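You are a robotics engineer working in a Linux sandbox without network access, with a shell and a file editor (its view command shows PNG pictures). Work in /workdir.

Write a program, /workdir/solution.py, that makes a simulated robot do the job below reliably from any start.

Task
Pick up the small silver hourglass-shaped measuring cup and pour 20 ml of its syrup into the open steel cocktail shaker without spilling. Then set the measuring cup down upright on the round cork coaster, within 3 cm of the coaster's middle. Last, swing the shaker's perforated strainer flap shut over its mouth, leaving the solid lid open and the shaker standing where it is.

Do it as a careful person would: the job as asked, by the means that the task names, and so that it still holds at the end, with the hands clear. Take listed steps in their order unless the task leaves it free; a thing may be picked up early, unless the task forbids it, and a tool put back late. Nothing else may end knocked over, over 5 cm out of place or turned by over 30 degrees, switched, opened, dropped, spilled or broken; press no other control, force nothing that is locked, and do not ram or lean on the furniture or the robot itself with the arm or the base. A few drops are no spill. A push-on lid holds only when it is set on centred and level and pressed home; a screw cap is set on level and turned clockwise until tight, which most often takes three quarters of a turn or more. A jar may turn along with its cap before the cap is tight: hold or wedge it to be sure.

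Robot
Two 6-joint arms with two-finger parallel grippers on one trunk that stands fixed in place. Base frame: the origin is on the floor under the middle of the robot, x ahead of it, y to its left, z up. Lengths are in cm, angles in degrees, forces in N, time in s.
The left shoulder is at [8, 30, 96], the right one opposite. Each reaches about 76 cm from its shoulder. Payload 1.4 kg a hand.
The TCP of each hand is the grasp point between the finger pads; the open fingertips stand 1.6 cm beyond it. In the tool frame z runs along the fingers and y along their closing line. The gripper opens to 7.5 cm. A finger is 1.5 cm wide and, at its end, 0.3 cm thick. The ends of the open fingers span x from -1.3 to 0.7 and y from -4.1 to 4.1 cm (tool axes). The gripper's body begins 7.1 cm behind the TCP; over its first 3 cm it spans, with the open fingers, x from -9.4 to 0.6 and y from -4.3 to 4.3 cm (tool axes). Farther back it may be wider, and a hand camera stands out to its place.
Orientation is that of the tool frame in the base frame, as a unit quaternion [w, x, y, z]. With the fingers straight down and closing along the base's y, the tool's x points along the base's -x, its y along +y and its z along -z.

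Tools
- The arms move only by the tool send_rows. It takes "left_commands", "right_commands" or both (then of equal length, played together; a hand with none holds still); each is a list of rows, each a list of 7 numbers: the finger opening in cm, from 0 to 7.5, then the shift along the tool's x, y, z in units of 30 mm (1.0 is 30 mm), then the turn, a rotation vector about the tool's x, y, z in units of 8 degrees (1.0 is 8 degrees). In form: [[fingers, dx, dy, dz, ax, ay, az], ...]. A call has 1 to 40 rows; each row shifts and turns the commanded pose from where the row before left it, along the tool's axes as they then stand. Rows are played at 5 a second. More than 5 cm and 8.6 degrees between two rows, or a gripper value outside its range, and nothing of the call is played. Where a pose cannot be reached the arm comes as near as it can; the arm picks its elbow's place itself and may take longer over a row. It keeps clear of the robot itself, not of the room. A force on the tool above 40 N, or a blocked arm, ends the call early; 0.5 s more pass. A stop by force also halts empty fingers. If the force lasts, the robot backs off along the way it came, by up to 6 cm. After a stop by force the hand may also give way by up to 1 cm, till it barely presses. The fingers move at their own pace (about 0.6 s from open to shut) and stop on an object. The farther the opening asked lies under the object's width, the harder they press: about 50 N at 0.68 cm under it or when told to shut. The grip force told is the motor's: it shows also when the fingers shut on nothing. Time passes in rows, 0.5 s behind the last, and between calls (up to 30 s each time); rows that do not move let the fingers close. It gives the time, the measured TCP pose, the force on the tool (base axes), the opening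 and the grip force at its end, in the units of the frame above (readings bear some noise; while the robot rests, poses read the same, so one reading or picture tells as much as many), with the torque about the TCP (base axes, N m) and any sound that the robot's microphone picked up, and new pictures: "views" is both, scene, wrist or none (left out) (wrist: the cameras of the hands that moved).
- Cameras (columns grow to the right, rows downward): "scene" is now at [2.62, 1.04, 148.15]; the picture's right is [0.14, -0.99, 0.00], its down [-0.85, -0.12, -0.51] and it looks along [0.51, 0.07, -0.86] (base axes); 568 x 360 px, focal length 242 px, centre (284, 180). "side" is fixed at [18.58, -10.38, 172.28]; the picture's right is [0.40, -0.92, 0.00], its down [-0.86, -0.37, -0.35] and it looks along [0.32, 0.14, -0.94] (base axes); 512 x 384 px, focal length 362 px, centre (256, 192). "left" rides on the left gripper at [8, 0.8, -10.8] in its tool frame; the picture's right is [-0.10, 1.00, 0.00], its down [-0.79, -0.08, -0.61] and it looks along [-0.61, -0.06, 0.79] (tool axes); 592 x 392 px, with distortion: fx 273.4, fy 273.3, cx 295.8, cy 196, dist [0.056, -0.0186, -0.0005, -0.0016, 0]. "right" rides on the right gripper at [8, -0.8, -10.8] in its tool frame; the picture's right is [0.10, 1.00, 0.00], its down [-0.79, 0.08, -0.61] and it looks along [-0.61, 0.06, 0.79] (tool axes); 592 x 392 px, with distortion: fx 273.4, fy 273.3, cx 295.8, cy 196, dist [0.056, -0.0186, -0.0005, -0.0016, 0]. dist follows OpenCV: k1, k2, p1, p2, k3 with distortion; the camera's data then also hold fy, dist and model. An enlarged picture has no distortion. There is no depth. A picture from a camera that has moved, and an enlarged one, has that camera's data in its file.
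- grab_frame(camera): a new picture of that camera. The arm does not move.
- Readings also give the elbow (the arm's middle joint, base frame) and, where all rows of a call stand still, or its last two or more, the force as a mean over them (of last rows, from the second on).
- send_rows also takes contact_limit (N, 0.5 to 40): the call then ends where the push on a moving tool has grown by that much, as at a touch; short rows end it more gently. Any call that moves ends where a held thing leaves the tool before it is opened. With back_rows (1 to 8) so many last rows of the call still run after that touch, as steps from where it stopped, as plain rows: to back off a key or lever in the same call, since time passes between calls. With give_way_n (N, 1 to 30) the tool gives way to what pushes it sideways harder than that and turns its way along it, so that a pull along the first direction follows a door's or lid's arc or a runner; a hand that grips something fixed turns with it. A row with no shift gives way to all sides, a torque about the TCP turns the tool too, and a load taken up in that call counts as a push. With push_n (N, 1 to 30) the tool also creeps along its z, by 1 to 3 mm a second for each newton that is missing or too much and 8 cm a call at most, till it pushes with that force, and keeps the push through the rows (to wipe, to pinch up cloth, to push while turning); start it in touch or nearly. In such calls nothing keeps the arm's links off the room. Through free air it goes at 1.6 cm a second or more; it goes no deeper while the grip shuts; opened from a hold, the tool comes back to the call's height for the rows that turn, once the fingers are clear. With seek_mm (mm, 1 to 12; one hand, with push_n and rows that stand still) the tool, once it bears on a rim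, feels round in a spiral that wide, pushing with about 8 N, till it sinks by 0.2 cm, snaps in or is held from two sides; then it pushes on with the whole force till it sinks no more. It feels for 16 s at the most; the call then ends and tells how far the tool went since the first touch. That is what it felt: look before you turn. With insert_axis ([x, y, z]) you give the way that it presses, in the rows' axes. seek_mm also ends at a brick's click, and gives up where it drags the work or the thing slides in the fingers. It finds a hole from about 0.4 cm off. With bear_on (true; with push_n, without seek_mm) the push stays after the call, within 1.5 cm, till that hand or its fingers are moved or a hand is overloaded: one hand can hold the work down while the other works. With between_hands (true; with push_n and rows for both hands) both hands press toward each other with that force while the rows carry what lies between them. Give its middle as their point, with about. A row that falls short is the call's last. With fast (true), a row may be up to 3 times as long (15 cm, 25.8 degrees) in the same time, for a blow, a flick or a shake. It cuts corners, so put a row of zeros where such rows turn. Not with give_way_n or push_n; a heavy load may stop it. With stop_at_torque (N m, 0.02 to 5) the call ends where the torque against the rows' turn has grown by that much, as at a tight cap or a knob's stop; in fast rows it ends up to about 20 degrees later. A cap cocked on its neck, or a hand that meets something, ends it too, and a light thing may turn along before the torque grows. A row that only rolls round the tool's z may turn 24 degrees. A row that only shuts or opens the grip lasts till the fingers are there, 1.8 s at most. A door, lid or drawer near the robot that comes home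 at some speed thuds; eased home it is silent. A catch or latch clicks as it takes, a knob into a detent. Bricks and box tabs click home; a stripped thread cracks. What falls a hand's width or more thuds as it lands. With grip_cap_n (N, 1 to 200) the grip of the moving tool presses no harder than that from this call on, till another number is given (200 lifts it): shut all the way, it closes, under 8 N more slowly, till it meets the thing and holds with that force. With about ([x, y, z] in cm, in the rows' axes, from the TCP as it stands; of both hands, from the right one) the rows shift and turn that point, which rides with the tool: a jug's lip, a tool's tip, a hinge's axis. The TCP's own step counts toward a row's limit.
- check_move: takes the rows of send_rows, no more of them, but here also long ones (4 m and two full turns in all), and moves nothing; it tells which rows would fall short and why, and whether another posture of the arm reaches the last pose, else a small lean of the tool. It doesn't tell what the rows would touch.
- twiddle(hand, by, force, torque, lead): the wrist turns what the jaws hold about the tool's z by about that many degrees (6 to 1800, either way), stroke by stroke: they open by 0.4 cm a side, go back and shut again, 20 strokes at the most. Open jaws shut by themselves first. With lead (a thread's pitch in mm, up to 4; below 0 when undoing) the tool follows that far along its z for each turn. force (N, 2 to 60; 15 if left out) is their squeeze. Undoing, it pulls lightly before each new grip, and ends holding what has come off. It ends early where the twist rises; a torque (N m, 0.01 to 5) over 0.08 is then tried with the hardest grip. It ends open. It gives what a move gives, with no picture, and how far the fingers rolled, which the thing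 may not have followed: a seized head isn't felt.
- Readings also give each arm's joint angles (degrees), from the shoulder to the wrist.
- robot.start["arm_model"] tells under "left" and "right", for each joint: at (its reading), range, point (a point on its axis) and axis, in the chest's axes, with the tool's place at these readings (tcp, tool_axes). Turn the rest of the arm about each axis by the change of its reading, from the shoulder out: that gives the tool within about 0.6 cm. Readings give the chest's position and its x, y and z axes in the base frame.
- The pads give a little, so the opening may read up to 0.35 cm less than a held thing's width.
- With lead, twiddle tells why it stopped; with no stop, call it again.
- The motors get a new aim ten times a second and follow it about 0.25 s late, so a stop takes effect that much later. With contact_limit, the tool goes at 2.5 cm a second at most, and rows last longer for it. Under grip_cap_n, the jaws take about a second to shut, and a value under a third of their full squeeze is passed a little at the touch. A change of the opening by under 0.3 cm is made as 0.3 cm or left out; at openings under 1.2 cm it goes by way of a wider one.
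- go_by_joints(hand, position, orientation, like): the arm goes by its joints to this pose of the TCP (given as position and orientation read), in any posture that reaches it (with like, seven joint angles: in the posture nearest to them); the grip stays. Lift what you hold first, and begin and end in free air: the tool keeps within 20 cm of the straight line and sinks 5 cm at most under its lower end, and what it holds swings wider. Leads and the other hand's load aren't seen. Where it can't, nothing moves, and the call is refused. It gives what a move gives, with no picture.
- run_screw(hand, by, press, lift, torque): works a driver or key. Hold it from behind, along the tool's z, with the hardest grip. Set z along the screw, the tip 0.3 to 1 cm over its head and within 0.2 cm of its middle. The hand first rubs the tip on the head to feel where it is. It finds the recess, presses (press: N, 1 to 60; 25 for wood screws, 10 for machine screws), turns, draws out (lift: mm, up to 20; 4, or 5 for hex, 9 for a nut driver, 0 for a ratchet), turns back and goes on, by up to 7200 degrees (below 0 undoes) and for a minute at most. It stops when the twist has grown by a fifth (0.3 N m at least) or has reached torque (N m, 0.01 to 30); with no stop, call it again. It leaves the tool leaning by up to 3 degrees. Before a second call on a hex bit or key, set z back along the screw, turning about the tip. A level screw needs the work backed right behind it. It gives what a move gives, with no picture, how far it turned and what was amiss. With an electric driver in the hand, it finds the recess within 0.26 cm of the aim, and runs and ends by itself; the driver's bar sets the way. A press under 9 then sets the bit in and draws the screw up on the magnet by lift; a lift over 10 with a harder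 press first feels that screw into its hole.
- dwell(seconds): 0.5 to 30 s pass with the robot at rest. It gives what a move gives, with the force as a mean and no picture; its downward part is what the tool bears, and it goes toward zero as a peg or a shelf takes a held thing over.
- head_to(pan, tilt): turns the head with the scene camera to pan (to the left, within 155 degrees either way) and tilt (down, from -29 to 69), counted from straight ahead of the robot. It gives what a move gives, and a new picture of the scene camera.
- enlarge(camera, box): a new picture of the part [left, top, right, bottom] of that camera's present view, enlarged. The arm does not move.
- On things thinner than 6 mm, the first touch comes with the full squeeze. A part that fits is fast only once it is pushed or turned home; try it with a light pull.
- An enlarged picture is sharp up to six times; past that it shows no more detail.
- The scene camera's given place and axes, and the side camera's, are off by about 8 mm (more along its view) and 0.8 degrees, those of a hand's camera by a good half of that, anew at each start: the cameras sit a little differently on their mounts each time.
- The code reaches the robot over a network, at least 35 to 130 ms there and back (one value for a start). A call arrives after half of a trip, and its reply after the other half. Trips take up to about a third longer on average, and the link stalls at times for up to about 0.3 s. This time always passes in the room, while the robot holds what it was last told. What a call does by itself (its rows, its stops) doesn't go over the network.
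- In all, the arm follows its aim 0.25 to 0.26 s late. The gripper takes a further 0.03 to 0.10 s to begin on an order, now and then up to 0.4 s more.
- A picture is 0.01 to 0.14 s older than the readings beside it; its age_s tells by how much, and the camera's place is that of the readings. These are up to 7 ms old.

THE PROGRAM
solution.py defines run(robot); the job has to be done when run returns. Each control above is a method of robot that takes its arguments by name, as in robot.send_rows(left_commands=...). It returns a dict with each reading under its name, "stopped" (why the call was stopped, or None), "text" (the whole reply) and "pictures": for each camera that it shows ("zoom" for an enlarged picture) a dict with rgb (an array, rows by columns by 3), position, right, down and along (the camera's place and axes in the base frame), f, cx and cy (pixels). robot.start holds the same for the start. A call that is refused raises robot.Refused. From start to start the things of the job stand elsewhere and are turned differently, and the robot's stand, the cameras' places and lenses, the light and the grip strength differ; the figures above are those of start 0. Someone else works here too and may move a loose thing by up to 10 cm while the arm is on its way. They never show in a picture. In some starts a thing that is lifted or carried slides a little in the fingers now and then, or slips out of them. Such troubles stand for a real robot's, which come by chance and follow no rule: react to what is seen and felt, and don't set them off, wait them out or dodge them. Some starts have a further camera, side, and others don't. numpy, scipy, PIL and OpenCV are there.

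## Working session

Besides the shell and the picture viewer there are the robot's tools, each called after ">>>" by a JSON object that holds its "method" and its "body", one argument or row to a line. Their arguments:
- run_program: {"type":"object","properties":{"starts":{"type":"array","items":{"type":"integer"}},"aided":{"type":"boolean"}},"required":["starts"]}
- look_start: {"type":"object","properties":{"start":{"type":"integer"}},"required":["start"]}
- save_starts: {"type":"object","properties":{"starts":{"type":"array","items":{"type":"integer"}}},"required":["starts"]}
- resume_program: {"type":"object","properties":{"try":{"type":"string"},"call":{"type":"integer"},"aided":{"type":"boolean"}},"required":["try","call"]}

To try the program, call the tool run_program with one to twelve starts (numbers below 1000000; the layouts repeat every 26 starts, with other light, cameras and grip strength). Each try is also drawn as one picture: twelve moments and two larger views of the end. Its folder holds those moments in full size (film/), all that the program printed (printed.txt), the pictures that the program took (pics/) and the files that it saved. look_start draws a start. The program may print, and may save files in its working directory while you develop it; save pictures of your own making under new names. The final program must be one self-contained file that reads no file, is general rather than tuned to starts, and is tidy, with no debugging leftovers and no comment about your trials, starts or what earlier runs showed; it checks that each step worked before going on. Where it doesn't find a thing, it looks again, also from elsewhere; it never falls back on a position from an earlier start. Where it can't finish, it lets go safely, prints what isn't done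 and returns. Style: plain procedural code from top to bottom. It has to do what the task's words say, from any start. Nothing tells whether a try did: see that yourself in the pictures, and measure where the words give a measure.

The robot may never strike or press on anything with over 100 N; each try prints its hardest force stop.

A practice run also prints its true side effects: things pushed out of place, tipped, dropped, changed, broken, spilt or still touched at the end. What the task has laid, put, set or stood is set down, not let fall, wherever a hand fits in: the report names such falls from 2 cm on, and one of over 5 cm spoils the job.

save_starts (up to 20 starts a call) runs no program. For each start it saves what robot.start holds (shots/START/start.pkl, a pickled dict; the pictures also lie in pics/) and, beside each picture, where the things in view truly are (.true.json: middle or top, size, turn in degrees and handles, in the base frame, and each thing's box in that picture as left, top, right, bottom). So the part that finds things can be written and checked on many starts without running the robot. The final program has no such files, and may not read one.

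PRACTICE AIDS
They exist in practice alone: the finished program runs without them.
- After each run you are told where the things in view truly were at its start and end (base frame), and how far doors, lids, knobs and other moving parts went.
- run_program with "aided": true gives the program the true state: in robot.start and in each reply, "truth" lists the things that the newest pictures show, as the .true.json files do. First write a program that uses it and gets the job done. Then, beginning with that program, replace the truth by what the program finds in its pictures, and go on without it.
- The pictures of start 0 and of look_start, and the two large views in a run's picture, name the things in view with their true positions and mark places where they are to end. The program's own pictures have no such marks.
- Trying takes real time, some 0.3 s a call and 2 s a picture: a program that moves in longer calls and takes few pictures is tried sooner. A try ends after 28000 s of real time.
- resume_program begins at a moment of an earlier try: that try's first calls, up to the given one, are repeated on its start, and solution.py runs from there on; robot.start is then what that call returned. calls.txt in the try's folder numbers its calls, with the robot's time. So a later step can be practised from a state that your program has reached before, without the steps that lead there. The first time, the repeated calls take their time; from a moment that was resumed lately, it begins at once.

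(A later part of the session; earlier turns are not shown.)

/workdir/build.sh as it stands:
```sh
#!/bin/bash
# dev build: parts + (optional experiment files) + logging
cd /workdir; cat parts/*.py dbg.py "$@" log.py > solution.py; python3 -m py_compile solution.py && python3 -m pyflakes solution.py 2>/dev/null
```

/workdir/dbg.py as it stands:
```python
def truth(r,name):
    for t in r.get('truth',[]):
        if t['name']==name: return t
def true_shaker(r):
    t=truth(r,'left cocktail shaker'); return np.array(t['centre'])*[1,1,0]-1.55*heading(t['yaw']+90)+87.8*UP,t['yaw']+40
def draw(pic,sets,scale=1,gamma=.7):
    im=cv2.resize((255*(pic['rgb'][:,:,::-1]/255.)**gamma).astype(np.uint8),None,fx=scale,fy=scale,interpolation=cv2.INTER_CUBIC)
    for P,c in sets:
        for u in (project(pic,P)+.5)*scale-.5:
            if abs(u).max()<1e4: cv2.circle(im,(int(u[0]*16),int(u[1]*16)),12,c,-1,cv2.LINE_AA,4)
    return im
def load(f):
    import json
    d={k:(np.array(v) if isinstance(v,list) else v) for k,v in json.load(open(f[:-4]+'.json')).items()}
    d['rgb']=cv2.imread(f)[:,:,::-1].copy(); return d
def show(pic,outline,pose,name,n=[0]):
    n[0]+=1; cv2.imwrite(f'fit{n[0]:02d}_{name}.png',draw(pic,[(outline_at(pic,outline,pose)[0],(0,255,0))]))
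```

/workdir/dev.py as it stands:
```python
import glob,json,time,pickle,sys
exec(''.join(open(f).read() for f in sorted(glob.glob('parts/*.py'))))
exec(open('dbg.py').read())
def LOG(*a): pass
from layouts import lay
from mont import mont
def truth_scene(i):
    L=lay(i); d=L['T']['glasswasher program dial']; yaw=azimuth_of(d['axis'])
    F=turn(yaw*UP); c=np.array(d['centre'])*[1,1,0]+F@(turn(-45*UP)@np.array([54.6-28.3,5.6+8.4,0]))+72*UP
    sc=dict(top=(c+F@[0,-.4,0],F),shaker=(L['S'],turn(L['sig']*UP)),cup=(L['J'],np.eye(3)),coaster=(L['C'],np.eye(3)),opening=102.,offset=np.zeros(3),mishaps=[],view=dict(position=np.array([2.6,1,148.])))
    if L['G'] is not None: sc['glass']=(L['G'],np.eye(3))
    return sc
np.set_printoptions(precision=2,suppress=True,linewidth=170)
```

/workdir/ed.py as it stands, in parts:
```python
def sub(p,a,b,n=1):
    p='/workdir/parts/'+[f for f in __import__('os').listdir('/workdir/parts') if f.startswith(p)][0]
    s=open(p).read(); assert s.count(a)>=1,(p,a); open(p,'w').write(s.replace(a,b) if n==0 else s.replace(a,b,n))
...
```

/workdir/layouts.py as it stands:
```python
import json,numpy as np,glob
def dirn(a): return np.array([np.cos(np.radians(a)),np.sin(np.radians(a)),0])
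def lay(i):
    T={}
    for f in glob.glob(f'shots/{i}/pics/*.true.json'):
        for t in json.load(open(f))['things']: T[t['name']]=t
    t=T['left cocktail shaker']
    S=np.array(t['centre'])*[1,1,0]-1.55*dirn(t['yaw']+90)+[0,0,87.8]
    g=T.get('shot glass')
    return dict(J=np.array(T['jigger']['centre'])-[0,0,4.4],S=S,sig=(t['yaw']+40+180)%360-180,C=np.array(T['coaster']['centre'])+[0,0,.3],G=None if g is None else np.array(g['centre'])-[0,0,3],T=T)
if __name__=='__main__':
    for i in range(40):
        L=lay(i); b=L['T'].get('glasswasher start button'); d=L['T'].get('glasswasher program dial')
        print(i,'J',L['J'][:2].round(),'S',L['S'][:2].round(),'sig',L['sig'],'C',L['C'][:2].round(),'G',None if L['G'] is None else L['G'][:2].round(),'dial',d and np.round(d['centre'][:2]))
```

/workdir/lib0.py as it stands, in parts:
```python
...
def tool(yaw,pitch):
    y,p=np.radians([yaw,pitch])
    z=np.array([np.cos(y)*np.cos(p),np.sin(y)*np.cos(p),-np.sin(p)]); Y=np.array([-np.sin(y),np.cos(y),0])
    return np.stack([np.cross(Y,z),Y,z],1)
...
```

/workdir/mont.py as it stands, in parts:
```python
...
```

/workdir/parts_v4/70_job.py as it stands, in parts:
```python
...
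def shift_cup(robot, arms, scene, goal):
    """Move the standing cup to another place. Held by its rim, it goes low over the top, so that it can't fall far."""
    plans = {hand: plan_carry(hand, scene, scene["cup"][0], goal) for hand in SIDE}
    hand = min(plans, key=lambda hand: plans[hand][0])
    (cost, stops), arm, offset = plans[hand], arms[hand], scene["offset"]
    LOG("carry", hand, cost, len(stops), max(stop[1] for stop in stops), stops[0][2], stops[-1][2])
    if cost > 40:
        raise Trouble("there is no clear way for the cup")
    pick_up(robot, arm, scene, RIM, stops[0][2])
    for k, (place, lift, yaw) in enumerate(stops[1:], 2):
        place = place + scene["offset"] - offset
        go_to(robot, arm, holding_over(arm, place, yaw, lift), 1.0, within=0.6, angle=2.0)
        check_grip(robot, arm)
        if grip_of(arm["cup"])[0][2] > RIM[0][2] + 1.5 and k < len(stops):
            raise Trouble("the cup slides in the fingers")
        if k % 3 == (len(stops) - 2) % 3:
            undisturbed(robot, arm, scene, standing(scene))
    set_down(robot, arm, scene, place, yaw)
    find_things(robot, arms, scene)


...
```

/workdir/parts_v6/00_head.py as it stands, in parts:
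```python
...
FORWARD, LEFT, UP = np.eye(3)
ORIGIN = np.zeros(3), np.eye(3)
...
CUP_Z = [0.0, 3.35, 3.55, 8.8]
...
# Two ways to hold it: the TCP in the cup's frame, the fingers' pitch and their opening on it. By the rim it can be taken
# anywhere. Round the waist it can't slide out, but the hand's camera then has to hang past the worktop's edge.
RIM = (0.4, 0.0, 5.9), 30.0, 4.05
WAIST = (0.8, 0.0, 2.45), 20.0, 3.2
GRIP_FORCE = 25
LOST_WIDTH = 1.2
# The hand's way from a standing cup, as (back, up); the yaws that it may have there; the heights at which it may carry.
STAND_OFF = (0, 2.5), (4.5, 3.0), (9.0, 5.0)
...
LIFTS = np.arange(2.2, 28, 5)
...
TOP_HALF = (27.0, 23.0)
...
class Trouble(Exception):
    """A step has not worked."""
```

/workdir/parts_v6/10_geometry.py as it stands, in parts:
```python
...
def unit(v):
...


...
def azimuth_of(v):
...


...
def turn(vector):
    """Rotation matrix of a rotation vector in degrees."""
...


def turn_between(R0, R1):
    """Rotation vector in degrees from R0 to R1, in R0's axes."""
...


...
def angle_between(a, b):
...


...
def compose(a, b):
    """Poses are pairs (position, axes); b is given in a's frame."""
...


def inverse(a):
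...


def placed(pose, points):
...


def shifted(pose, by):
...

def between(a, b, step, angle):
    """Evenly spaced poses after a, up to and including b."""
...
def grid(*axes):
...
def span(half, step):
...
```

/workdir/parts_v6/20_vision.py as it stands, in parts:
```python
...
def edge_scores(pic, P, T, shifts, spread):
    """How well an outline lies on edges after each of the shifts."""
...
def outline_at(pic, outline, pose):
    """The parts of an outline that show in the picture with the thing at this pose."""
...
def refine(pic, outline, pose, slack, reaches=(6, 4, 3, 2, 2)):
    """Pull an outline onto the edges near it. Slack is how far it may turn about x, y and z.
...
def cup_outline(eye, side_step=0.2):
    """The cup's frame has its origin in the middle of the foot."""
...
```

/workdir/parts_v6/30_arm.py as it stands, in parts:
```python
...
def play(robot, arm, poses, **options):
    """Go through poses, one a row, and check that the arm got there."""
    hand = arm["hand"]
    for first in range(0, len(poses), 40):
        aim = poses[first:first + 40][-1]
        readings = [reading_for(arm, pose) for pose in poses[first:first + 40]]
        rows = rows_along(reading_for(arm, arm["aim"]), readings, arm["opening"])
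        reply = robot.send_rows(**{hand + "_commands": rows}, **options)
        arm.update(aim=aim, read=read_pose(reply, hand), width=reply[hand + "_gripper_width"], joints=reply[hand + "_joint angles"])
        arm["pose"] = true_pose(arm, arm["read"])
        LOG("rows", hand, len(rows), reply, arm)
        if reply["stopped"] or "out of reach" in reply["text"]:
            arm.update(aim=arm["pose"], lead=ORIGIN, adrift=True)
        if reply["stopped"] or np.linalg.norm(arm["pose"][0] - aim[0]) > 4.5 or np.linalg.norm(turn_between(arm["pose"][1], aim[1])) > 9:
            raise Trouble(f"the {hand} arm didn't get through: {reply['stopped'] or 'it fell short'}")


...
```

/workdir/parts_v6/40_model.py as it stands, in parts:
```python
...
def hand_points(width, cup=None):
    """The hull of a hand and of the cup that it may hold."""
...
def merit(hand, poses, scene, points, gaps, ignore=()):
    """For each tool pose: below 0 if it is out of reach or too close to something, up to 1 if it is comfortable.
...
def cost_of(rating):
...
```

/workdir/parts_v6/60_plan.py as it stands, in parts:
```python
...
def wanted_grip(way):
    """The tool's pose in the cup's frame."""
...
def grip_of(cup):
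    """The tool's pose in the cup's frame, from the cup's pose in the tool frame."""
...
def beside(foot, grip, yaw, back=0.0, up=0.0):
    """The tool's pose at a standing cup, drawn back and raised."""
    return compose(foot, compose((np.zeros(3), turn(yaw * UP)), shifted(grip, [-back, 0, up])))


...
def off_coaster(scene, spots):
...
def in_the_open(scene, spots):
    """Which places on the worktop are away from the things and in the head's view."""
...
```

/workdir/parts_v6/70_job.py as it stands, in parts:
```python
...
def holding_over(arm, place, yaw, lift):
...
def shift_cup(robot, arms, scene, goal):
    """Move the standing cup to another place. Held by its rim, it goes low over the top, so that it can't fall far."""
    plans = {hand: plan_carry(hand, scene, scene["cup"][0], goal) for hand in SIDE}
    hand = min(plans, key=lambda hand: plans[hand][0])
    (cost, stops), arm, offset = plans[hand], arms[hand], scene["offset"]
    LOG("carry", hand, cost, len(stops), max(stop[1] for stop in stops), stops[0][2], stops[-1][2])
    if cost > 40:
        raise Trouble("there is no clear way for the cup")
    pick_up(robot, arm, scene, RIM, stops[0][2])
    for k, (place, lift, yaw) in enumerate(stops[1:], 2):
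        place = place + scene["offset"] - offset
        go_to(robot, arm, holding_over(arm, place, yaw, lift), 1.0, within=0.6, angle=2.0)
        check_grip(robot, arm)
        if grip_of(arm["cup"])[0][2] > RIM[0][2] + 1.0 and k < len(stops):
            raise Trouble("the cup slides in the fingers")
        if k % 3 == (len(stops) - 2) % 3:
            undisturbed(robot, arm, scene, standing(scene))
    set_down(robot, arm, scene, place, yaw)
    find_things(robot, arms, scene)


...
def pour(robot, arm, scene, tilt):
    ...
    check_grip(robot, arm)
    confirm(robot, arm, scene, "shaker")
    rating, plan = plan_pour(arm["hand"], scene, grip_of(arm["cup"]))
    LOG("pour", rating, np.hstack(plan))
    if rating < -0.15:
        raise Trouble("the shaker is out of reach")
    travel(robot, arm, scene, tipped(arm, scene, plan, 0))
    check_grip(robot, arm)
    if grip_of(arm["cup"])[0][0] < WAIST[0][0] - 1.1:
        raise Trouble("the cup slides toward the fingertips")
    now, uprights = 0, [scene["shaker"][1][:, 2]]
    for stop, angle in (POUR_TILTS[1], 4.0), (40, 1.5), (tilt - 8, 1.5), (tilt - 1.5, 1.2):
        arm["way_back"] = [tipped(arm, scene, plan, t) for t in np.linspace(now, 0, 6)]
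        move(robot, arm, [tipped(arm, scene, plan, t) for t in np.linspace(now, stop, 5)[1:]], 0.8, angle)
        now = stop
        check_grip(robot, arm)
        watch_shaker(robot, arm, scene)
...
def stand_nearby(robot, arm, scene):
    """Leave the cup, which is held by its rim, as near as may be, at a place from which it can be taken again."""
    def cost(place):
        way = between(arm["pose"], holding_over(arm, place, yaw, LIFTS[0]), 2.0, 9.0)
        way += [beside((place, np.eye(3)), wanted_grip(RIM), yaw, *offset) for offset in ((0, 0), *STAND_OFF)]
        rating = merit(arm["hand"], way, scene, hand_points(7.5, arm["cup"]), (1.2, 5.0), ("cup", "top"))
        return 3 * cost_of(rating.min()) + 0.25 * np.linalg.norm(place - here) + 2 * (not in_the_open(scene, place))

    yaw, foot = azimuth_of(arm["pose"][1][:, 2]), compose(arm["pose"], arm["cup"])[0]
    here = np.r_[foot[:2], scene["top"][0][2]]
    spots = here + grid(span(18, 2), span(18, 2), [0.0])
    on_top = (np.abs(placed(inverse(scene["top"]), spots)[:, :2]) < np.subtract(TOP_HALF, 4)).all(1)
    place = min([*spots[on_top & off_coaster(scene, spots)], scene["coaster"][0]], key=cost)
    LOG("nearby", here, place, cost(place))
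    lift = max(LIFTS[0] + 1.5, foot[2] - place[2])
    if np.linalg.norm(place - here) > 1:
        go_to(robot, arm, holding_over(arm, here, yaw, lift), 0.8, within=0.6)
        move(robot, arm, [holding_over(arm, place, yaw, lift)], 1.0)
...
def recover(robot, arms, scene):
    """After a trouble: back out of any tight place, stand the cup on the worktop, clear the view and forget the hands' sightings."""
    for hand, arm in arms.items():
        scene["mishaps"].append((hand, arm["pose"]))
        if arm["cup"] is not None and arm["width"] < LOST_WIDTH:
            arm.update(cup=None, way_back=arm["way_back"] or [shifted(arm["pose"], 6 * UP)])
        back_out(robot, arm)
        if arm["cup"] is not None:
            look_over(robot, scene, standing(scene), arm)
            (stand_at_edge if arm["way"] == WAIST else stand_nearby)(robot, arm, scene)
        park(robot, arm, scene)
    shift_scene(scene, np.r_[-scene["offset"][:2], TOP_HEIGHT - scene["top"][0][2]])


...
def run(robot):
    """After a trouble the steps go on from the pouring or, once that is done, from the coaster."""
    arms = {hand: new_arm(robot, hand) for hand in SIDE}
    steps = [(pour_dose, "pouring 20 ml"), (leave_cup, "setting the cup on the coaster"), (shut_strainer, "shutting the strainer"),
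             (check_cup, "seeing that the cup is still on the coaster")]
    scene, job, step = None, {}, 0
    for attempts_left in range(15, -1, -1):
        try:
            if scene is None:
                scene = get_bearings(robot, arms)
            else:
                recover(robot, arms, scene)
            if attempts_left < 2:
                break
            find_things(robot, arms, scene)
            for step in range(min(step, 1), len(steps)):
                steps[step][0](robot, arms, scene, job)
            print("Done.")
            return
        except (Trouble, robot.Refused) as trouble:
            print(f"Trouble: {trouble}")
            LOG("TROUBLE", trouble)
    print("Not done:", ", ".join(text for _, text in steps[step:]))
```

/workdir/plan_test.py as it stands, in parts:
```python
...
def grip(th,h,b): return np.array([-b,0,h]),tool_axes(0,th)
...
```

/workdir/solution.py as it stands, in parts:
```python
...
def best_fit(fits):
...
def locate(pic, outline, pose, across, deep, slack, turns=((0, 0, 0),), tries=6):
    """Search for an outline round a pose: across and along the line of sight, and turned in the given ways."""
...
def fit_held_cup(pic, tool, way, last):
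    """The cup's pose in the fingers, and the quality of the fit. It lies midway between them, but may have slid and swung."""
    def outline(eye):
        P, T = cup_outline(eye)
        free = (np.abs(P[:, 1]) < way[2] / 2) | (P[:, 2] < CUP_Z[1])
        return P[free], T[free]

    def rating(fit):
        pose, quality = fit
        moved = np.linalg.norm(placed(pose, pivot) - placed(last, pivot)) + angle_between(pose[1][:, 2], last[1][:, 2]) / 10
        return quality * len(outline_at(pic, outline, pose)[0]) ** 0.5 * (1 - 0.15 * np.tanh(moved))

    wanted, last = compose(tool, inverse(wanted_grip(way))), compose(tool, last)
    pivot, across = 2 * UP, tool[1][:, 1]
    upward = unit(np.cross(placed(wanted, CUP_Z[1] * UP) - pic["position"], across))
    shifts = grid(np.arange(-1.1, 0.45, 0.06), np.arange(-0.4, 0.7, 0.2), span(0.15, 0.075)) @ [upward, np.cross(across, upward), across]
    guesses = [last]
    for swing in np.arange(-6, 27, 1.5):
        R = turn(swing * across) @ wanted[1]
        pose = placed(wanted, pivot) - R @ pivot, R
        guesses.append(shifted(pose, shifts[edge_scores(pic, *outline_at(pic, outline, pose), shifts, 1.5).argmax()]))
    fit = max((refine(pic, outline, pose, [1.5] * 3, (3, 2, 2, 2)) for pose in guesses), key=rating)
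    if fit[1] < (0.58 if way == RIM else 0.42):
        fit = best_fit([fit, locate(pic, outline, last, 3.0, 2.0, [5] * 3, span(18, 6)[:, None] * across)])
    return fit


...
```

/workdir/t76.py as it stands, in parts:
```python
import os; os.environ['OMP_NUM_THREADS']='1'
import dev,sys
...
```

```bash
cd /workdir; cat ed.py; python3 - <<'E'
from ed import *
sub('00','''RIM = (0.4, 0.0, 5.9), 30.0, 4.05
WAIST = (0.8, 0.0, 2.45), 20.0, 3.2
GRIP_FORCE = 25
''','''RIM = (0.4, 0.0, 4.1), 37.0, 4.05
WAIST = (1.3, 0.0, 2.3), 20.0, 3.45
GRIP_FORCE = 45
''')
sub('00','''anywhere. Round the waist it can't slide out, but the hand's camera then has to hang past the worktop's edge.''','''anywhere. Round the waist it is held more safely, but the hand's camera then has to hang past the worktop's edge.''')
sub('60','''    """The tool's pose at a standing cup, drawn back and raised."""
    return compose(foot, compose((np.zeros(3), turn(yaw * UP)), shifted(grip, [-back, 0, up])))''','''    """The tool's pose at a standing cup, drawn back and raised. To ease the wrist, it pitches down as it draws back."""
    return compose(foot, compose((np.zeros(3), turn(yaw * UP)), (grip[0] + [-back, 0, up], turn(back * LEFT) @ grip[1])))''')
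sub('70','''    def cost(place):
        way = between(arm["pose"], holding_over(arm, place, yaw, LIFTS[0]), 2.0, 9.0)
        way += [beside((place, np.eye(3)), wanted_grip(RIM), yaw, *offset) for offset in ((0, 0), *STAND_OFF)]
        rating = merit(arm["hand"], way, scene, hand_points(7.5, arm["cup"]), (1.2, 5.0), ("cup", "top"))
        return 3 * cost_of(rating.min()) + 0.25 * np.linalg.norm(place - here) + 2 * (not in_the_open(scene, place))

    yaw, foot = azimuth_of(arm["pose"][1][:, 2]), compose(arm["pose"], arm["cup"])[0]
    here = np.r_[foot[:2], scene["top"][0][2]]
    spots = here + grid(span(18, 2), span(18, 2), [0.0])
    on_top = (np.abs(placed(inverse(scene["top"]), spots)[:, :2]) < np.subtract(TOP_HALF, 4)).all(1)
    place = min([*spots[on_top & off_coaster(scene, spots)], scene["coaster"][0]], key=cost)
    LOG("nearby", here, place, cost(place))
    lift = max(LIFTS[0] + 1.5, foot[2] - place[2])
''','''    def cost(place):
        carrying = between(holding_over(arm, here, yaw, lift), holding_over(arm, place, yaw, LIFTS[0]), 2.0, 9.0)
        taking = [beside((place, np.eye(3)), wanted_grip(RIM), yaw, *offset) for offset in ((0, 0), *STAND_OFF)]
        rating = min(merit(arm["hand"], poses, scene, hand_points(7.5, cup), (1.2, 5.0), ("cup", "top")).min()
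                     for poses, cup in ((carrying, arm["cup"]), (taking, None)))
        return 3 * cost_of(rating) + 0.25 * np.linalg.norm(place - here) + 2 * (not in_the_open(scene, place))

    yaw, foot = azimuth_of(arm["pose"][1][:, 2]), compose(arm["pose"], arm["cup"])[0]
    here = np.r_[foot[:2], scene["top"][0][2]]
    lift = max(LIFTS[0], foot[2] - here[2])
    spots = here + grid(span(12, 2), span(12, 2), [0.0])
    on_top = (np.abs(placed(inverse(scene["top"]), spots)[:, :2]) < np.subtract(TOP_HALF, 4)).all(1)
    place = min([*spots[on_top & off_coaster(scene, spots)], scene["coaster"][0]], key=cost)
    LOG("nearby", here, place, cost(place))
''')
sub('70','RIM[0][2] + 1.0 and k','RIM[0][2] + 1.5 and k')
sub('70','WAIST[0][0] - 1.1:','WAIST[0][0] - 1.6:')
sub('70','''        scene["mishaps"].append((hand, arm["pose"]))
        if arm["cup"] is not None and arm["width"] < LOST_WIDTH:''','''        scene["mishaps"].append((hand, arm["pose"]))
        if arm["cup"] is not None and robot.dwell(seconds=1.0)[hand + "_gripper_width"] < LOST_WIDTH:''')
sub('70','range(15, -1, -1)','range(23, -1, -1)')
sub('30','''        if reply["stopped"] or "out of reach" in reply["text"]:
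            arm.update(aim=arm["pose"], lead=ORIGIN, adrift=True)
        if reply["stopped"] or np.linalg.norm(arm["pose"][0] - aim[0]) > 4.5 or np.linalg.norm(turn_between(arm["pose"][1], aim[1])) > 9:
            raise Trouble(f"the {hand} arm didn't get through: {reply['stopped'] or 'it fell short'}")
''','''        stop, miss = reply["stopped"] or "", np.linalg.norm(arm["pose"][0] - aim[0])
        if stop or "out of reach" in reply["text"]:
            arm.update(aim=arm["pose"], lead=ORIGIN, adrift=True)
        stuck_by_friction = "blocked;" in stop and miss < 2.5 and np.linalg.norm(reply[hand + "_contact_force"]) < 8
        if stop and not stuck_by_friction or miss > 4.5 or np.linalg.norm(turn_between(arm["pose"][1], aim[1])) > 9:
            raise Trouble(f"the {hand} arm didn't get through: {stop or 'it fell short'}")
''')
E
cat > t78.py <<'E'
import os; os.environ['OMP_NUM_THREADS']='1'
import dev,gzip
from dev import *
from multiprocessing import Pool
dev.RIM=((0.4,0,5.9),30.,4.05)
def new(pic, tool, way, last):
    def outline(eye):
        P, T = cup_outline(eye)
        free = (np.abs(P[:, 1]) < way[2] / 2) | (P[:, 2] < CUP_Z[1])
        return P[free], T[free]
    def rating(fit):
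        pose, quality = fit
        moved = np.linalg.norm(placed(pose, pivot) - placed(last, pivot)) + angle_between(pose[1][:, 2], last[1][:, 2]) / 10
        return quality * len(outline_at(pic, outline, pose)[0]) ** 0.5 * (1 - 0.15 * np.tanh(moved))
    wanted, last = compose(tool, inverse(wanted_grip(way))), compose(tool, last)
    pivot, across = 8.5 * UP, tool[1][:, 1]
    upward = unit(np.cross(placed(wanted, CUP_Z[1] * UP) - pic["position"], across))
    shifts = grid(np.arange(-3.5, 0.45, 0.08), np.arange(-0.6, 0.7, 0.3), span(0.1, 0.1)) @ [upward, np.cross(across, upward), across]
    guesses = [last]
    for swing in np.arange(-16, 17, 2):
        R = turn(swing * across) @ wanted[1]
        pose = placed(wanted, pivot) - R @ pivot, R
        guesses.append(shifted(pose, shifts[edge_scores(pic, *outline_at(pic, outline, pose), shifts, 1.5).argmax()]))
    return max((refine(pic, outline, pose, [1.5] * 3, (3, 2, 2, 2)) for pose in guesses), key=rating)
def one(f):
    pic,pose,prior,tr,t=pickle.load(gzip.open(f))
    if not 3.8<prior[2]<4.3: return
    j=tr.get('jigger'); last=compose(inverse(prior[1]),prior[0])
    if np.linalg.norm(pose[0]-prior[0][0])<.5 and hash(f[-12:])%4: return
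    t0=time.time(); a=new(pic,prior[1],dev.RIM,last); t0=time.time()-t0
    g=lambda p:'%.1f %.1f t%.0f'%(*grip_of(compose(inverse(prior[1]),p))[0][[0,2]],angle_between(p[1][:,2],UP))
    d=np.linalg.norm(a[0][0]-pose[0])+angle_between(a[0][1][:,2],pose[1][:,2])/10
    return d,np.linalg.norm(pose[0]-prior[0][0]),f'{f[5:-7]} prior {g(prior[0])} | old {g(pose)} | new {g(a[0])} q{a[1]:.2f} | true t{j["tilt"]:.0f} z{j["centre"][2]-4.4-72:.1f} {t0:.1f}s'
with Pool(2) as P: R=[r for r in P.map(one,sorted(glob.glob('runs/03[03]*/grip*.gz')+glob.glob('runs/029*/grip*.gz'))) if r]
print(len(R))
for d,m,s in R:
    if d>.5 or m>1: print(s)
E
time python3 t78.py
```

```text
def sub(p,a,b,n=1):
    p='/workdir/parts/'+[f for f in __import__('os').listdir('/workdir/parts') if f.startswith(p)][0]
    s=open(p).read(); assert s.count(a)>=1,(p,a); open(p,'w').write(s.replace(a,b) if n==0 else s.replace(a,b,n))
def cut(p,a,b,new):
    p='/workdir/parts/'+[f for f in __import__('os').listdir('/workdir/parts') if f.startswith(p)][0]
    s=open(p).read(); i=s.index(a); j=s.index(b,i) if b else len(s); open(p,'w').write(s[:i]+new+s[j:])
96
029_start4454/grip35 prior 0.6 7.4 t1 | old -1.3 9.1 t19 | new 0.8 9.0 t6 q0.28 | true t6 z0.3 0.2s
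030_start16/grip36 prior 0.5 6.0 t3 | old 0.7 6.0 t4 | new 0.8 5.9 t5 q0.69 | true t1 z1.9 0.3s
030_start4004/grip11 prior 0.7 6.1 t1 | old 0.7 5.8 t4 | new 0.5 6.0 t11 q0.32 | true t8 z2.6 0.3s
030_start4454/grip34 prior 0.6 5.9 t1 | old 0.7 5.8 t4 | new 0.7 6.0 t4 q0.39 | true t4 z2.2 0.3s
030_start5/grip36 prior 0.7 5.9 t1 | old 0.5 7.9 t1 | new 0.8 7.8 t5 q0.44 | true t4 z0.4 0.2s
030_start5/grip40 prior 0.4 5.7 t2 | old 0.7 5.7 t5 | new 0.6 5.7 t8 q0.38 | true t2 z2.3 0.3s
033_start18/grip11 prior 0.7 6.1 t1 | old -0.5 8.5 t3 | new 0.0 8.6 t3 q0.37 | true t12 z0.3 0.2s
033_start18/grip18 prior 0.4 6.0 t2 | old -0.8 8.0 t15 | new 0.3 7.9 t3 q0.61 | true t3 z0.1 0.2s
033_start18/grip19 prior -0.8 8.0 t5 | old 0.6 7.8 t14 | new -0.8 8.0 t5 q0.46 | true t12 z2.6 0.2s
033_start18/grip26 prior 0.6 6.0 t1 | old 0.7 7.0 t4 | new 0.8 7.2 t2 q0.59 | true t1 z0.9 0.3s
033_start18/grip34 prior 0.3 5.7 t1 | old 0.1 7.0 t6 | new 0.0 7.2 t2 q0.30 | true t6 z0.7 0.2s
033_start18/grip35 prior 0.3 5.7 t1 | old -0.2 8.0 t16 | new -0.2 7.9 t11 q0.30 | true t7 z0.2 0.3s
033_start18/grip36 prior 0.3 5.7 t1 | old -1.4 8.1 t11 | new -0.1 8.5 t3 q0.29 | true t7 z0.2 0.2s
033_start4004/grip39 prior 0.6 6.1 t2 | old 0.7 6.1 t4 | new 0.8 6.1 t1 q0.67 | true t2 z1.7 0.3s
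033_start4454/grip35 prior 0.4 5.7 t2 | old 0.2 7.3 t5 | new 0.3 7.2 t8 q0.83 | true t6 z1.4 0.2s
033_start5/grip36 prior 0.3 5.8 t1 | old 0.5 5.7 t1 | new 0.4 5.7 t2 q0.64 | true t1 z2.3 0.3s
033_start7/grip38 prior 0.4 5.9 t2 | old 0.5 6.9 t1 | new 0.1 6.8 t0 q0.40 | true t3 z1.0 0.3s
033_start7/grip39 prior 0.5 6.9 t2 | old 0.1 8.6 t1 | new -0.0 8.7 t1 q0.41 | true t5 z0.3 0.3s
033_start7/grip45 prior 0.6 5.8 t1 | old 1.2 6.0 t13 | new 1.2 6.0 t13 q0.75 | true t12 z2.1 0.3s
033_start8/grip29 prior 0.6 6.0 t0 | old 0.7 6.0 t6 | new 0.6 6.1 t1 q0.56 | true t3 z2.0 0.3s
real	0m14.130s
user	0m25.350s
sys	0m0.694s
```

```bash
cd /workdir; python3 - <<'E'
from ed import *
sub('50','''    pivot, across = 2 * UP, tool[1][:, 1]
''','''    pivot, drop, swings = (8.5 * UP, 3.5, span(16, 2)) if way == RIM else (2 * UP, 1.4, np.arange(-6, 27, 1.5))
    across = tool[1][:, 1]
''')
sub('50','np.arange(-1.1, 0.45, 0.06), np.arange(-0.4, 0.7, 0.2), span(0.15, 0.075))','np.arange(-drop, 0.45, 0.06), np.arange(-0.4, 0.7, 0.2), span(0.15, 0.075))')
sub('50','for swing in np.arange(-6, 27, 1.5):','for swing in swings:')
sub('50','''    if fit[1] < (0.58 if way == RIM else 0.42):
        fit = best_fit([fit, locate(pic, outline, last, 3.0, 2.0, [5] * 3, span(18, 6)[:, None] * across)])
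''','''    if fit[1] < 0.42 and way == WAIST:
        fit = best_fit([fit, locate(pic, outline, last, 3.0, 2.0, [5] * 3, span(18, 6)[:, None] * across)])
''')
E
./build.sh; python3 -m py_compile solution.py; cp solution.py solution_037.py
```

```text
(no output)
```

>>> {"method": "run_program", "body": {
  "starts": [18,7,8,5,16,4454,12,4004],
  "aided": true
}}

```text
start 18: the program ran to its end; ended at 237 s after 290 calls; force stops 0; side effects: jigger is still touched; picture: runs/037_start18/film.png
truly, at the start (base frame, cm): jigger middle [27.9, 3.5, 76.4], turned 124.0 degrees; left cocktail shaker middle [46.5, -4.7, 79.9], turned -112.0 degrees; coaster middle [57.4, -17.0, 72.3], turned -79.0 degrees; left cocktail shaker strainer middle [46.5, -8.7, 92.5], turned to 102.0 degrees (shut 0.0, open 104.0); shot glass middle [47.5, 19.2, 75.0], turned 45.0 degrees; glasswasher start button middle [47.4, -26.2, 64.1], slid to -0.0 (shut 0.0, open 0.2); left cocktail shaker lid middle [50.1, -1.3, 91.9], turned to 102.1 degrees (shut 0.0, open 104.0); glasswasher program dial middle [28.3, -8.4, 64.7], turned to 0.0 degrees (shut 0.0, open 240.0)
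truly, at the end (base frame, cm): jigger middle [41.3, -3.6, 94.7], turned 115.0 degrees; left cocktail shaker middle [46.5, -4.7, 79.9], turned -112.0 degrees; coaster middle [57.4, -17.0, 72.3], turned -79.0 degrees; left cocktail shaker strainer middle [46.5, -8.7, 92.5], turned to 102.1 degrees (shut 0.0, open 104.0); left cocktail shaker lid middle [50.1, -1.3, 91.9], turned to 102.4 degrees (shut 0.0, open 104.0); shot glass middle [47.5, 19.2, 75.0], turned 45.0 degrees; glasswasher program dial middle [28.3, -8.4, 64.7], turned to 0.0 degrees (shut 0.0, open 240.0); glasswasher power button middle [21.9, -0.7, 64.1], slid to -0.0 (shut 0.0, open 0.2); glasswasher start button middle [47.4, -26.2, 64.1], slid to -0.0 (shut 0.0, open 0.2)
truly, parts that move: left cocktail shaker strainer turns from 0 (shut) to 104 (open) degrees: 102 at the start, 102 to 102.1 on the way, 102.1 at the end; glasswasher start button slides from 0 (shut) to 2 (open) mm: -0 at the start, -0 to -0 on the way, -0 at the end; left cocktail shaker lid turns from 0 (shut) to 104 (open) degrees: 102.1 at the start, 102.1 to 102.4 on the way, 102.4 at the end; glasswasher program dial turns from 0 (shut) to 240 (open) degrees: 0 at the start, 0 to 0 on the way, 0 at the end; glasswasher power button slides from 0 (shut) to 2 (open) mm: -0 at the start, -0 to -0 on the way, -0 at the end; glasswasher door turns from 0 (shut) to 88 (open) degrees: -0 at the start, -0 to -0 on the way, -0 at the end
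Trouble: the left hand has no clear way
Trouble: the left hand has no clear way
Trouble: the left hand has no clear way
Trouble: the left hand has no clear way
Trouble: the left hand has no clear way
Trouble: the left hand has no clear way
Trouble: the left hand has no clear way
Trouble: the left hand has no clear way
Trouble: the left hand has no clear way
Trouble: the left hand has no clear way
Trouble: the left hand has no clear way
Trouble: the left hand has no clear way
Trouble: the left hand has no clear way
Trouble: the left hand has no clear way
Trouble: the left hand has no clear way
Trouble: the left hand has no clear way
Trouble: the left hand has no clear way
Trouble: the left hand has no clear way
Trouble: the left hand has no clear way
Trouble: the left hand has no clear way
Trouble: the left hand has no clear way
Trouble: the left hand has no clear way
Trouble: the left hand has no clear way
Trouble: the left hand has no clear way
Not done: pouring 20 ml, setting the cup on the coaster, shutting the strainer, seeing that the cup is still on the coaster
real 981 s

start 7: the program ran to its end; ended at 294 s after 259 calls; force stops 0; side effects: none; picture: runs/037_start7/film.png
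truly, at the start (base frame, cm): jigger middle [30.4, -1.6, 76.4], turned 173.0 degrees; left cocktail shaker middle [47.1, 2.6, 79.9], turned -51.0 degrees; coaster middle [52.8, -15.6, 72.3], turned 24.0 degrees; left cocktail shaker strainer middle [50.6, 0.7, 92.5], turned to 102.0 degrees (shut 0.0, open 104.0); shot glass middle [50.6, 22.3, 75.0], turned 45.0 degrees; left cocktail shaker lid middle [46.0, 7.4, 91.9], turned to 102.1 degrees (shut 0.0, open 104.0); glasswasher start button middle [47.4, -26.2, 64.1], slid to -0.0 (shut 0.0, open 0.2); glasswasher program dial middle [28.3, -8.4, 64.7], turned to 0.0 degrees (shut 0.0, open 240.0)
truly, at the end (base frame, cm): jigger middle [53.2, -14.8, 77.0], turned -79.0 degrees; left cocktail shaker middle [47.1, 2.6, 79.9], turned -51.0 degrees; coaster middle [52.8, -15.5, 72.3], turned 24.0 degrees; left cocktail shaker strainer middle [45.4, 1.7, 87.5], turned to -0.0 degrees (shut 0.0, open 104.0); left cocktail shaker lid middle [46.0, 7.5, 91.8], turned to 103.3 degrees (shut 0.0, open 104.0); shot glass middle [50.6, 22.3, 75.0], turned 45.0 degrees; glasswasher start button middle [47.4, -26.2, 64.1], slid to -0.0 (shut 0.0, open 0.2); glasswasher program dial middle [28.3, -8.4, 64.7], turned to 0.0 degrees (shut 0.0, open 240.0)
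truly, parts that move: left cocktail shaker strainer turns from 0 (shut) to 104 (open) degrees: 102 at the start, -0 to 102.2 on the way, -0 at the end; left cocktail shaker lid turns from 0 (shut) to 104 (open) degrees: 102.1 at the start, 102.1 to 103.3 on the way, 103.3 at the end; glasswasher start button slides from 0 (shut) to 2 (open) mm: -0 at the start, -0 to -0 on the way, -0 at the end; glasswasher program dial turns from 0 (shut) to 240 (open) degrees: 0 at the start, 0 to 0 on the way, 0 at the end; glasswasher door turns from 0 (shut) to 88 (open) degrees: -0 at the start, -0 to -0 on the way, -0 at the end; machine isolator switch turns from 0 (shut) to 90 (open) degrees: 90 at the start, 90 to 90 on the way, 90 at the end
Done.
real 910 s

start 8: the program ran to its end; ended at 328 s after 297 calls; force stops 0; side effects: none; picture: runs/037_start8/film.png
truly, at the start (base frame, cm): jigger middle [35.1, 5.2, 76.4], turned -62.0 degrees; left cocktail shaker middle [70.6, 6.9, 79.9], turned 1.0 degrees; coaster middle [56.3, -13.7, 72.3], turned 112.0 degrees; left cocktail shaker strainer middle [74.3, 8.5, 92.5], turned to 102.0 degrees (shut 0.0, open 104.0); glasswasher start button middle [50.9, -29.7, 64.1], slid to -0.0 (shut 0.0, open 0.2); shot glass middle [64.6, 29.3, 75.0], turned 45.0 degrees; glasswasher program dial middle [31.9, -12.0, 64.7], turned to 0.0 degrees (shut 0.0, open 240.0); left cocktail shaker lid middle [66.1, 8.9, 91.9], turned to 102.1 degrees (shut 0.0, open 104.0)
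truly, at the end (base frame, cm): jigger middle [57.2, -13.5, 77.0], turned -47.0 degrees; left cocktail shaker middle [70.6, 6.9, 79.9], turned 1.0 degrees; coaster middle [56.3, -13.7, 72.3], turned 112.0 degrees; left cocktail shaker strainer middle [70.2, 4.9, 87.5], turned to -0.0 degrees (shut 0.0, open 104.0); glasswasher start button middle [50.9, -29.7, 64.1], slid to -0.0 (shut 0.0, open 0.2); glasswasher program dial middle [31.9, -12.0, 64.7], turned to 0.0 degrees (shut 0.0, open 240.0); shot glass middle [64.6, 29.3, 75.0], turned 45.0 degrees; glasswasher power button middle [25.4, -4.3, 64.1], slid to -0.0 (shut 0.0, open 0.2); left cocktail shaker lid middle [66.0, 9.0, 91.8], turned to 103.6 degrees (shut 0.0, open 104.0)
truly, parts that move: left cocktail shaker strainer turns from 0 (shut) to 104 (open) degrees: 102 at the start, -0 to 102.1 on the way, -0 at the end; glasswasher start button slides from 0 (shut) to 2 (open) mm: -0 at the start, -0 to -0 on the way, -0 at the end; glasswasher program dial turns from 0 (shut) to 240 (open) degrees: 0 at the start, 0 to 0 on the way, 0 at the end; left cocktail shaker lid turns from 0 (shut) to 104 (open) degrees: 102.1 at the start, 102.1 to 103.6 on the way, 103.6 at the end; glasswasher door turns from 0 (shut) to 88 (open) degrees: -0 at the start, -0 to -0 on the way, -0 at the end; machine isolator switch turns from 0 (shut) to 90 (open) degrees: 90 at the start, 90 to 90 on the way, 90 at the end; glasswasher power button slides from 0 (shut) to 2 (open) mm: -0 at the start, -0 to -0 on the way, -0 at the end
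Done.
real 996 s

start 5: the program ran to its end; ended at 199 s after 191 calls; force stops 0; side effects: none; picture: runs/037_start5/film.png
truly, at the start (base frame, cm): jigger middle [34.0, 0.9, 76.4], turned 172.0 degrees; left cocktail shaker middle [44.9, 16.2, 79.9], turned -31.0 degrees; coaster middle [54.2, -11.2, 72.3], turned -50.0 degrees; left cocktail shaker strainer middle [48.9, 15.6, 92.5], turned to 102.0 degrees (shut 0.0, open 104.0); left cocktail shaker lid middle [42.2, 20.3, 91.9], turned to 102.1 degrees (shut 0.0, open 104.0); shot glass middle [51.8, 23.5, 75.0], turned 45.0 degrees; glasswasher start button middle [50.9, -22.6, 64.1], slid to -0.0 (shut 0.0, open 0.2); glasswasher program dial middle [31.9, -4.9, 64.7], turned to 0.0 degrees (shut 0.0, open 240.0)
truly, at the end (base frame, cm): jigger middle [44.6, -5.6, 76.4], turned 172.0 degrees; left cocktail shaker middle [44.9, 16.2, 79.9], turned -31.0 degrees; coaster middle [54.2, -11.2, 72.3], turned -50.0 degrees; left cocktail shaker strainer middle [48.9, 15.6, 92.5], turned to 102.1 degrees (shut 0.0, open 104.0); left cocktail shaker lid middle [42.2, 20.4, 91.9], turned to 102.7 degrees (shut 0.0, open 104.0); shot glass middle [51.8, 23.5, 75.0], turned 45.0 degrees; glasswasher power button middle [25.4, 2.8, 64.1], slid to -0.0 (shut 0.0, open 0.2); glasswasher program dial middle [31.9, -4.9, 64.7], turned to 0.0 degrees (shut 0.0, open 240.0); glasswasher start button middle [50.9, -22.6, 64.1], slid to -0.0 (shut 0.0, open 0.2)
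truly, parts that move: left cocktail shaker strainer turns from 0 (shut) to 104 (open) degrees: 102 at the start, 102 to 102.1 on the way, 102.1 at the end; left cocktail shaker lid turns from 0 (shut) to 104 (open) degrees: 102.1 at the start, 102.1 to 102.7 on the way, 102.7 at the end; glasswasher start button slides from 0 (shut) to 2 (open) mm: -0 at the start, -0 to -0 on the way, -0 at the end; glasswasher program dial turns from 0 (shut) to 240 (open) degrees: 0 at the start, 0 to 0 on the way, 0 at the end; glasswasher door turns from 0 (shut) to 88 (open) degrees: -0 at the start, -0 to -0 on the way, -0 at the end; glasswasher power button slides from 0 (shut) to 2 (open) mm: -0 at the start, -0 to -0 on the way, -0 at the end
Trouble: the left arm didn't get through: it fell short
Trouble: the left arm didn't get through: it fell short
Trouble: the left arm didn't get through: it fell short
Trouble: the left arm didn't get through: it fell short
Trouble: the left arm didn't get through: it fell short
Trouble: the left arm didn't get through: it fell short
Trouble: the left arm didn't get through: it fell short
Trouble: the left arm didn't get through: it fell short
Trouble: the left arm didn't get through: it fell short
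Trouble: the left arm didn't get through: it fell short
Trouble: the left arm didn't get through: it fell short
Trouble: the left arm didn't get through: it fell short
Trouble: the left arm didn't get through: it fell short
Trouble: the left arm didn't get through: it fell short
Trouble: the left arm didn't get through: it fell short
Trouble: the left arm didn't get through: it fell short
Trouble: the left arm didn't get through: it fell short
Trouble: the left arm didn't get through: it fell short
Trouble: the left arm didn't get through: it fell short
Trouble: the left arm didn't get through: it fell short
Trouble: the left arm didn't get through: it fell short
Trouble: the left arm didn't get through: it fell short
Trouble: the left arm didn't get through: it fell short
Trouble: the left arm didn't get through: it fell short
Not done: pouring 20 ml, setting the cup on the coaster, shutting the strainer, seeing that the cup is still on the coaster
real 759 s

start 16: the program ran to its end; ended at 318 s after 282 calls; force stops 0; side effects: none; picture: runs/037_start16/film.png
truly, at the start (base frame, cm): jigger middle [37.1, 3.9, 76.4], turned 82.0 degrees; left cocktail shaker middle [75.1, 13.4, 79.9], turned -2.0 degrees; coaster middle [64.1, 3.7, 72.3], turned 26.0 degrees; left cocktail shaker strainer middle [78.8, 14.8, 92.5], turned to 102.0 degrees (shut 0.0, open 104.0); shot glass middle [58.8, 30.5, 75.0], turned 45.0 degrees; glasswasher start button middle [50.9, -22.6, 64.1], slid to -0.0 (shut 0.0, open 0.2); left cocktail shaker lid middle [70.7, 15.7, 91.9], turned to 102.1 degrees (shut 0.0, open 104.0); glasswasher program dial middle [31.9, -4.9, 64.7], turned to 0.0 degrees (shut 0.0, open 240.0)
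truly, at the end (base frame, cm): jigger middle [64.5, 3.0, 77.0], turned 79.0 degrees; left cocktail shaker middle [75.1, 13.3, 79.9], turned -2.0 degrees; coaster middle [64.1, 3.7, 72.3], turned 26.0 degrees; left cocktail shaker strainer middle [74.7, 11.4, 87.5], turned to -0.0 degrees (shut 0.0, open 104.0); shot glass middle [58.8, 30.5, 75.0], turned 45.0 degrees; glasswasher start button middle [50.9, -22.6, 64.1], slid to -0.0 (shut 0.0, open 0.2)
truly, parts that move: left cocktail shaker strainer turns from 0 (shut) to 104 (open) degrees: 102 at the start, -0 to 102 on the way, -0 at the end; glasswasher start button slides from 0 (shut) to 2 (open) mm: -0 at the start, -0 to -0 on the way, -0 at the end; left cocktail shaker lid turns from 0 (shut) to 104 (open) degrees: 102.1 at the start, 102.1 to 104 on the way, 104 at the end; glasswasher program dial turns from 0 (shut) to 240 (open) degrees: 0 at the start, 0 to 0 on the way, 0 at the end; glasswasher door turns from 0 (shut) to 88 (open) degrees: -0 at the start, -0 to -0 on the way, -0 at the end; glasswasher power button slides from 0 (shut) to 2 (open) mm: -0 at the start, -0 to -0 on the way, -0 at the end; machine isolator switch turns from 0 (shut) to 90 (open) degrees: 90 at the start, 90 to 90 on the way, 90 at the end
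Done.
real 842 s

start 4454: the program ran to its end; ended at 279 s after 246 calls; force stops 0; side effects: none; picture: runs/037_start4454/film.png
truly, at the start (base frame, cm): jigger middle [35.1, 5.2, 76.4], turned -62.0 degrees; left cocktail shaker middle [70.6, 6.9, 79.9], turned 1.0 degrees; coaster middle [56.3, -13.7, 72.3], turned 112.0 degrees; left cocktail shaker strainer middle [74.3, 8.5, 92.5], turned to 102.0 degrees (shut 0.0, open 104.0); glasswasher start button middle [50.9, -29.7, 64.1], slid to -0.0 (shut 0.0, open 0.2); shot glass middle [64.6, 29.3, 75.0], turned 45.0 degrees; glasswasher program dial middle [31.9, -12.0, 64.7], turned to 0.0 degrees (shut 0.0, open 240.0); left cocktail shaker lid middle [66.1, 8.9, 91.9], turned to 102.1 degrees (shut 0.0, open 104.0)
truly, at the end (base frame, cm): jigger middle [56.7, -12.2, 77.0], turned -39.0 degrees; left cocktail shaker middle [70.7, 6.9, 79.9], turned 0.0 degrees; coaster middle [56.3, -13.7, 72.3], turned 112.0 degrees; left cocktail shaker strainer middle [70.3, 5.0, 87.5], turned to 0.2 degrees (shut 0.0, open 104.0); glasswasher start button middle [50.9, -29.7, 64.1], slid to -0.0 (shut 0.0, open 0.2); glasswasher program dial middle [31.9, -12.0, 64.7], turned to 0.0 degrees (shut 0.0, open 240.0); shot glass middle [64.6, 29.3, 75.0], turned 45.0 degrees; glasswasher power button middle [25.4, -4.3, 64.1], slid to -0.0 (shut 0.0, open 0.2); left cocktail shaker lid middle [66.2, 9.1, 91.8], turned to 103.3 degrees (shut 0.0, open 104.0)
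truly, parts that move: left cocktail shaker strainer turns from 0 (shut) to 104 (open) degrees: 102 at the start, 0.2 to 102.1 on the way, 0.2 at the end; glasswasher start button slides from 0 (shut) to 2 (open) mm: -0 at the start, -0 to -0 on the way, -0 at the end; glasswasher program dial turns from 0 (shut) to 240 (open) degrees: 0 at the start, 0 to 0 on the way, 0 at the end; left cocktail shaker lid turns from 0 (shut) to 104 (open) degrees: 102.1 at the start, 102.1 to 103.3 on the way, 103.3 at the end; glasswasher door turns from 0 (shut) to 88 (open) degrees: -0 at the start, -0 to -0 on the way, -0 at the end; machine isolator switch turns from 0 (shut) to 90 (open) degrees: 90 at the start, 90 to 90 on the way, 90 at the end; glasswasher power button slides from 0 (shut) to 2 (open) mm: -0 at the start, -0 to -0 on the way, -0 at the end
Done.
real 788 s

start 12: the program ran to its end; ended at 423 s after 382 calls; force stops 0; side effects: none; picture: runs/037_start12/film.png
truly, at the start (base frame, cm): jigger middle [40.5, 4.6, 76.4], turned 168.0 degrees; left cocktail shaker middle [56.2, 10.9, 79.9], turned -111.0 degrees; coaster middle [52.0, -15.8, 72.3], turned 77.0 degrees; left cocktail shaker strainer middle [56.2, 6.9, 92.5], turned to 102.0 degrees (shut 0.0, open 104.0); shot glass middle [51.0, 27.2, 75.0], turned 45.0 degrees; left cocktail shaker lid middle [59.7, 14.3, 91.9], turned to 102.1 degrees (shut 0.0, open 104.0); glasswasher start button middle [47.4, -26.2, 64.1], slid to -0.0 (shut 0.0, open 0.2); glasswasher program dial middle [28.3, -8.4, 64.7], turned to 0.0 degrees (shut 0.0, open 240.0)
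truly, at the end (base frame, cm): jigger middle [52.9, -15.5, 77.0], turned 164.0 degrees; left cocktail shaker middle [56.2, 10.9, 79.9], turned -111.0 degrees; coaster middle [52.1, -15.8, 72.3], turned 77.0 degrees; left cocktail shaker strainer middle [54.5, 12.0, 87.5], turned to -0.0 degrees (shut 0.0, open 104.0); shot glass middle [51.0, 27.2, 75.0], turned 45.0 degrees; left cocktail shaker lid middle [59.9, 14.4, 91.8], turned to 104.0 degrees (shut 0.0, open 104.0); glasswasher start button middle [47.4, -26.2, 64.1], slid to -0.0 (shut 0.0, open 0.2); glasswasher program dial middle [28.3, -8.4, 64.7], turned to 0.0 degrees (shut 0.0, open 240.0)
truly, parts that move: left cocktail shaker strainer turns from 0 (shut) to 104 (open) degrees: 102 at the start, -0 to 102.4 on the way, -0 at the end; left cocktail shaker lid turns from 0 (shut) to 104 (open) degrees: 102.1 at the start, 102.1 to 104 on the way, 104 at the end; glasswasher start button slides from 0 (shut) to 2 (open) mm: -0 at the start, -0 to -0 on the way, -0 at the end; glasswasher program dial turns from 0 (shut) to 240 (open) degrees: 0 at the start, 0 to 0 on the way, 0 at the end; glasswasher door turns from 0 (shut) to 88 (open) degrees: -0 at the start, -0 to -0 on the way, -0 at the end; machine isolator switch turns from 0 (shut) to 90 (open) degrees: 90 at the start, 90 to 90 on the way, 90 at the end
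Done.
real 1319 s

start 4004: the program ran to its end; ended at 330 s after 293 calls; force stops 0; side effects: none; picture: runs/037_start4004/film.png
truly, at the start (base frame, cm): jigger middle [35.4, 2.0, 76.4], turned 130.0 degrees; left cocktail shaker middle [65.8, 10.9, 79.9], turned 162.0 degrees; coaster middle [60.0, -13.6, 72.3], turned -119.0 degrees; left cocktail shaker strainer middle [61.8, 10.6, 92.5], turned to 102.0 degrees (shut 0.0, open 104.0); shot glass middle [56.5, 21.7, 75.0], turned 45.0 degrees; glasswasher start button middle [47.4, -26.2, 64.1], slid to -0.0 (shut 0.0, open 0.2); glasswasher program dial middle [28.3, -8.4, 64.7], turned to 0.0 degrees (shut 0.0, open 240.0); left cocktail shaker lid middle [69.3, 7.5, 91.9], turned to 102.1 degrees (shut 0.0, open 104.0)
truly, at the end (base frame, cm): jigger middle [61.2, -13.2, 77.0], turned 119.0 degrees; left cocktail shaker middle [65.8, 10.9, 79.9], turned 162.0 degrees; coaster middle [60.1, -13.6, 72.3], turned -119.0 degrees; left cocktail shaker strainer middle [66.8, 12.6, 87.5], turned to -0.0 degrees (shut 0.0, open 104.0); shot glass middle [56.5, 21.7, 75.0], turned 45.0 degrees; glasswasher start button middle [47.4, -26.2, 64.1], slid to -0.0 (shut 0.0, open 0.2); glasswasher program dial middle [28.3, -8.4, 64.7], turned to 0.0 degrees (shut 0.0, open 240.0)
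truly, parts that move: left cocktail shaker strainer turns from 0 (shut) to 104 (open) degrees: 102 at the start, -0 to 102.2 on the way, -0 at the end; glasswasher start button slides from 0 (shut) to 2 (open) mm: -0 at the start, -0 to -0 on the way, -0 at the end; glasswasher program dial turns from 0 (shut) to 240 (open) degrees: 0 at the start, 0 to 0 on the way, 0 at the end; left cocktail shaker lid turns from 0 (shut) to 104 (open) degrees: 102.1 at the start, 102.1 to 103.2 on the way, 103.2 at the end; glasswasher door turns from 0 (shut) to 88 (open) degrees: -0 at the start, -0 to -0 on the way, -0 at the end; machine isolator switch turns from 0 (shut) to 90 (open) degrees: 90 at the start, 90 to 90 on the way, 90 at the end
Done.
real 946 s
```

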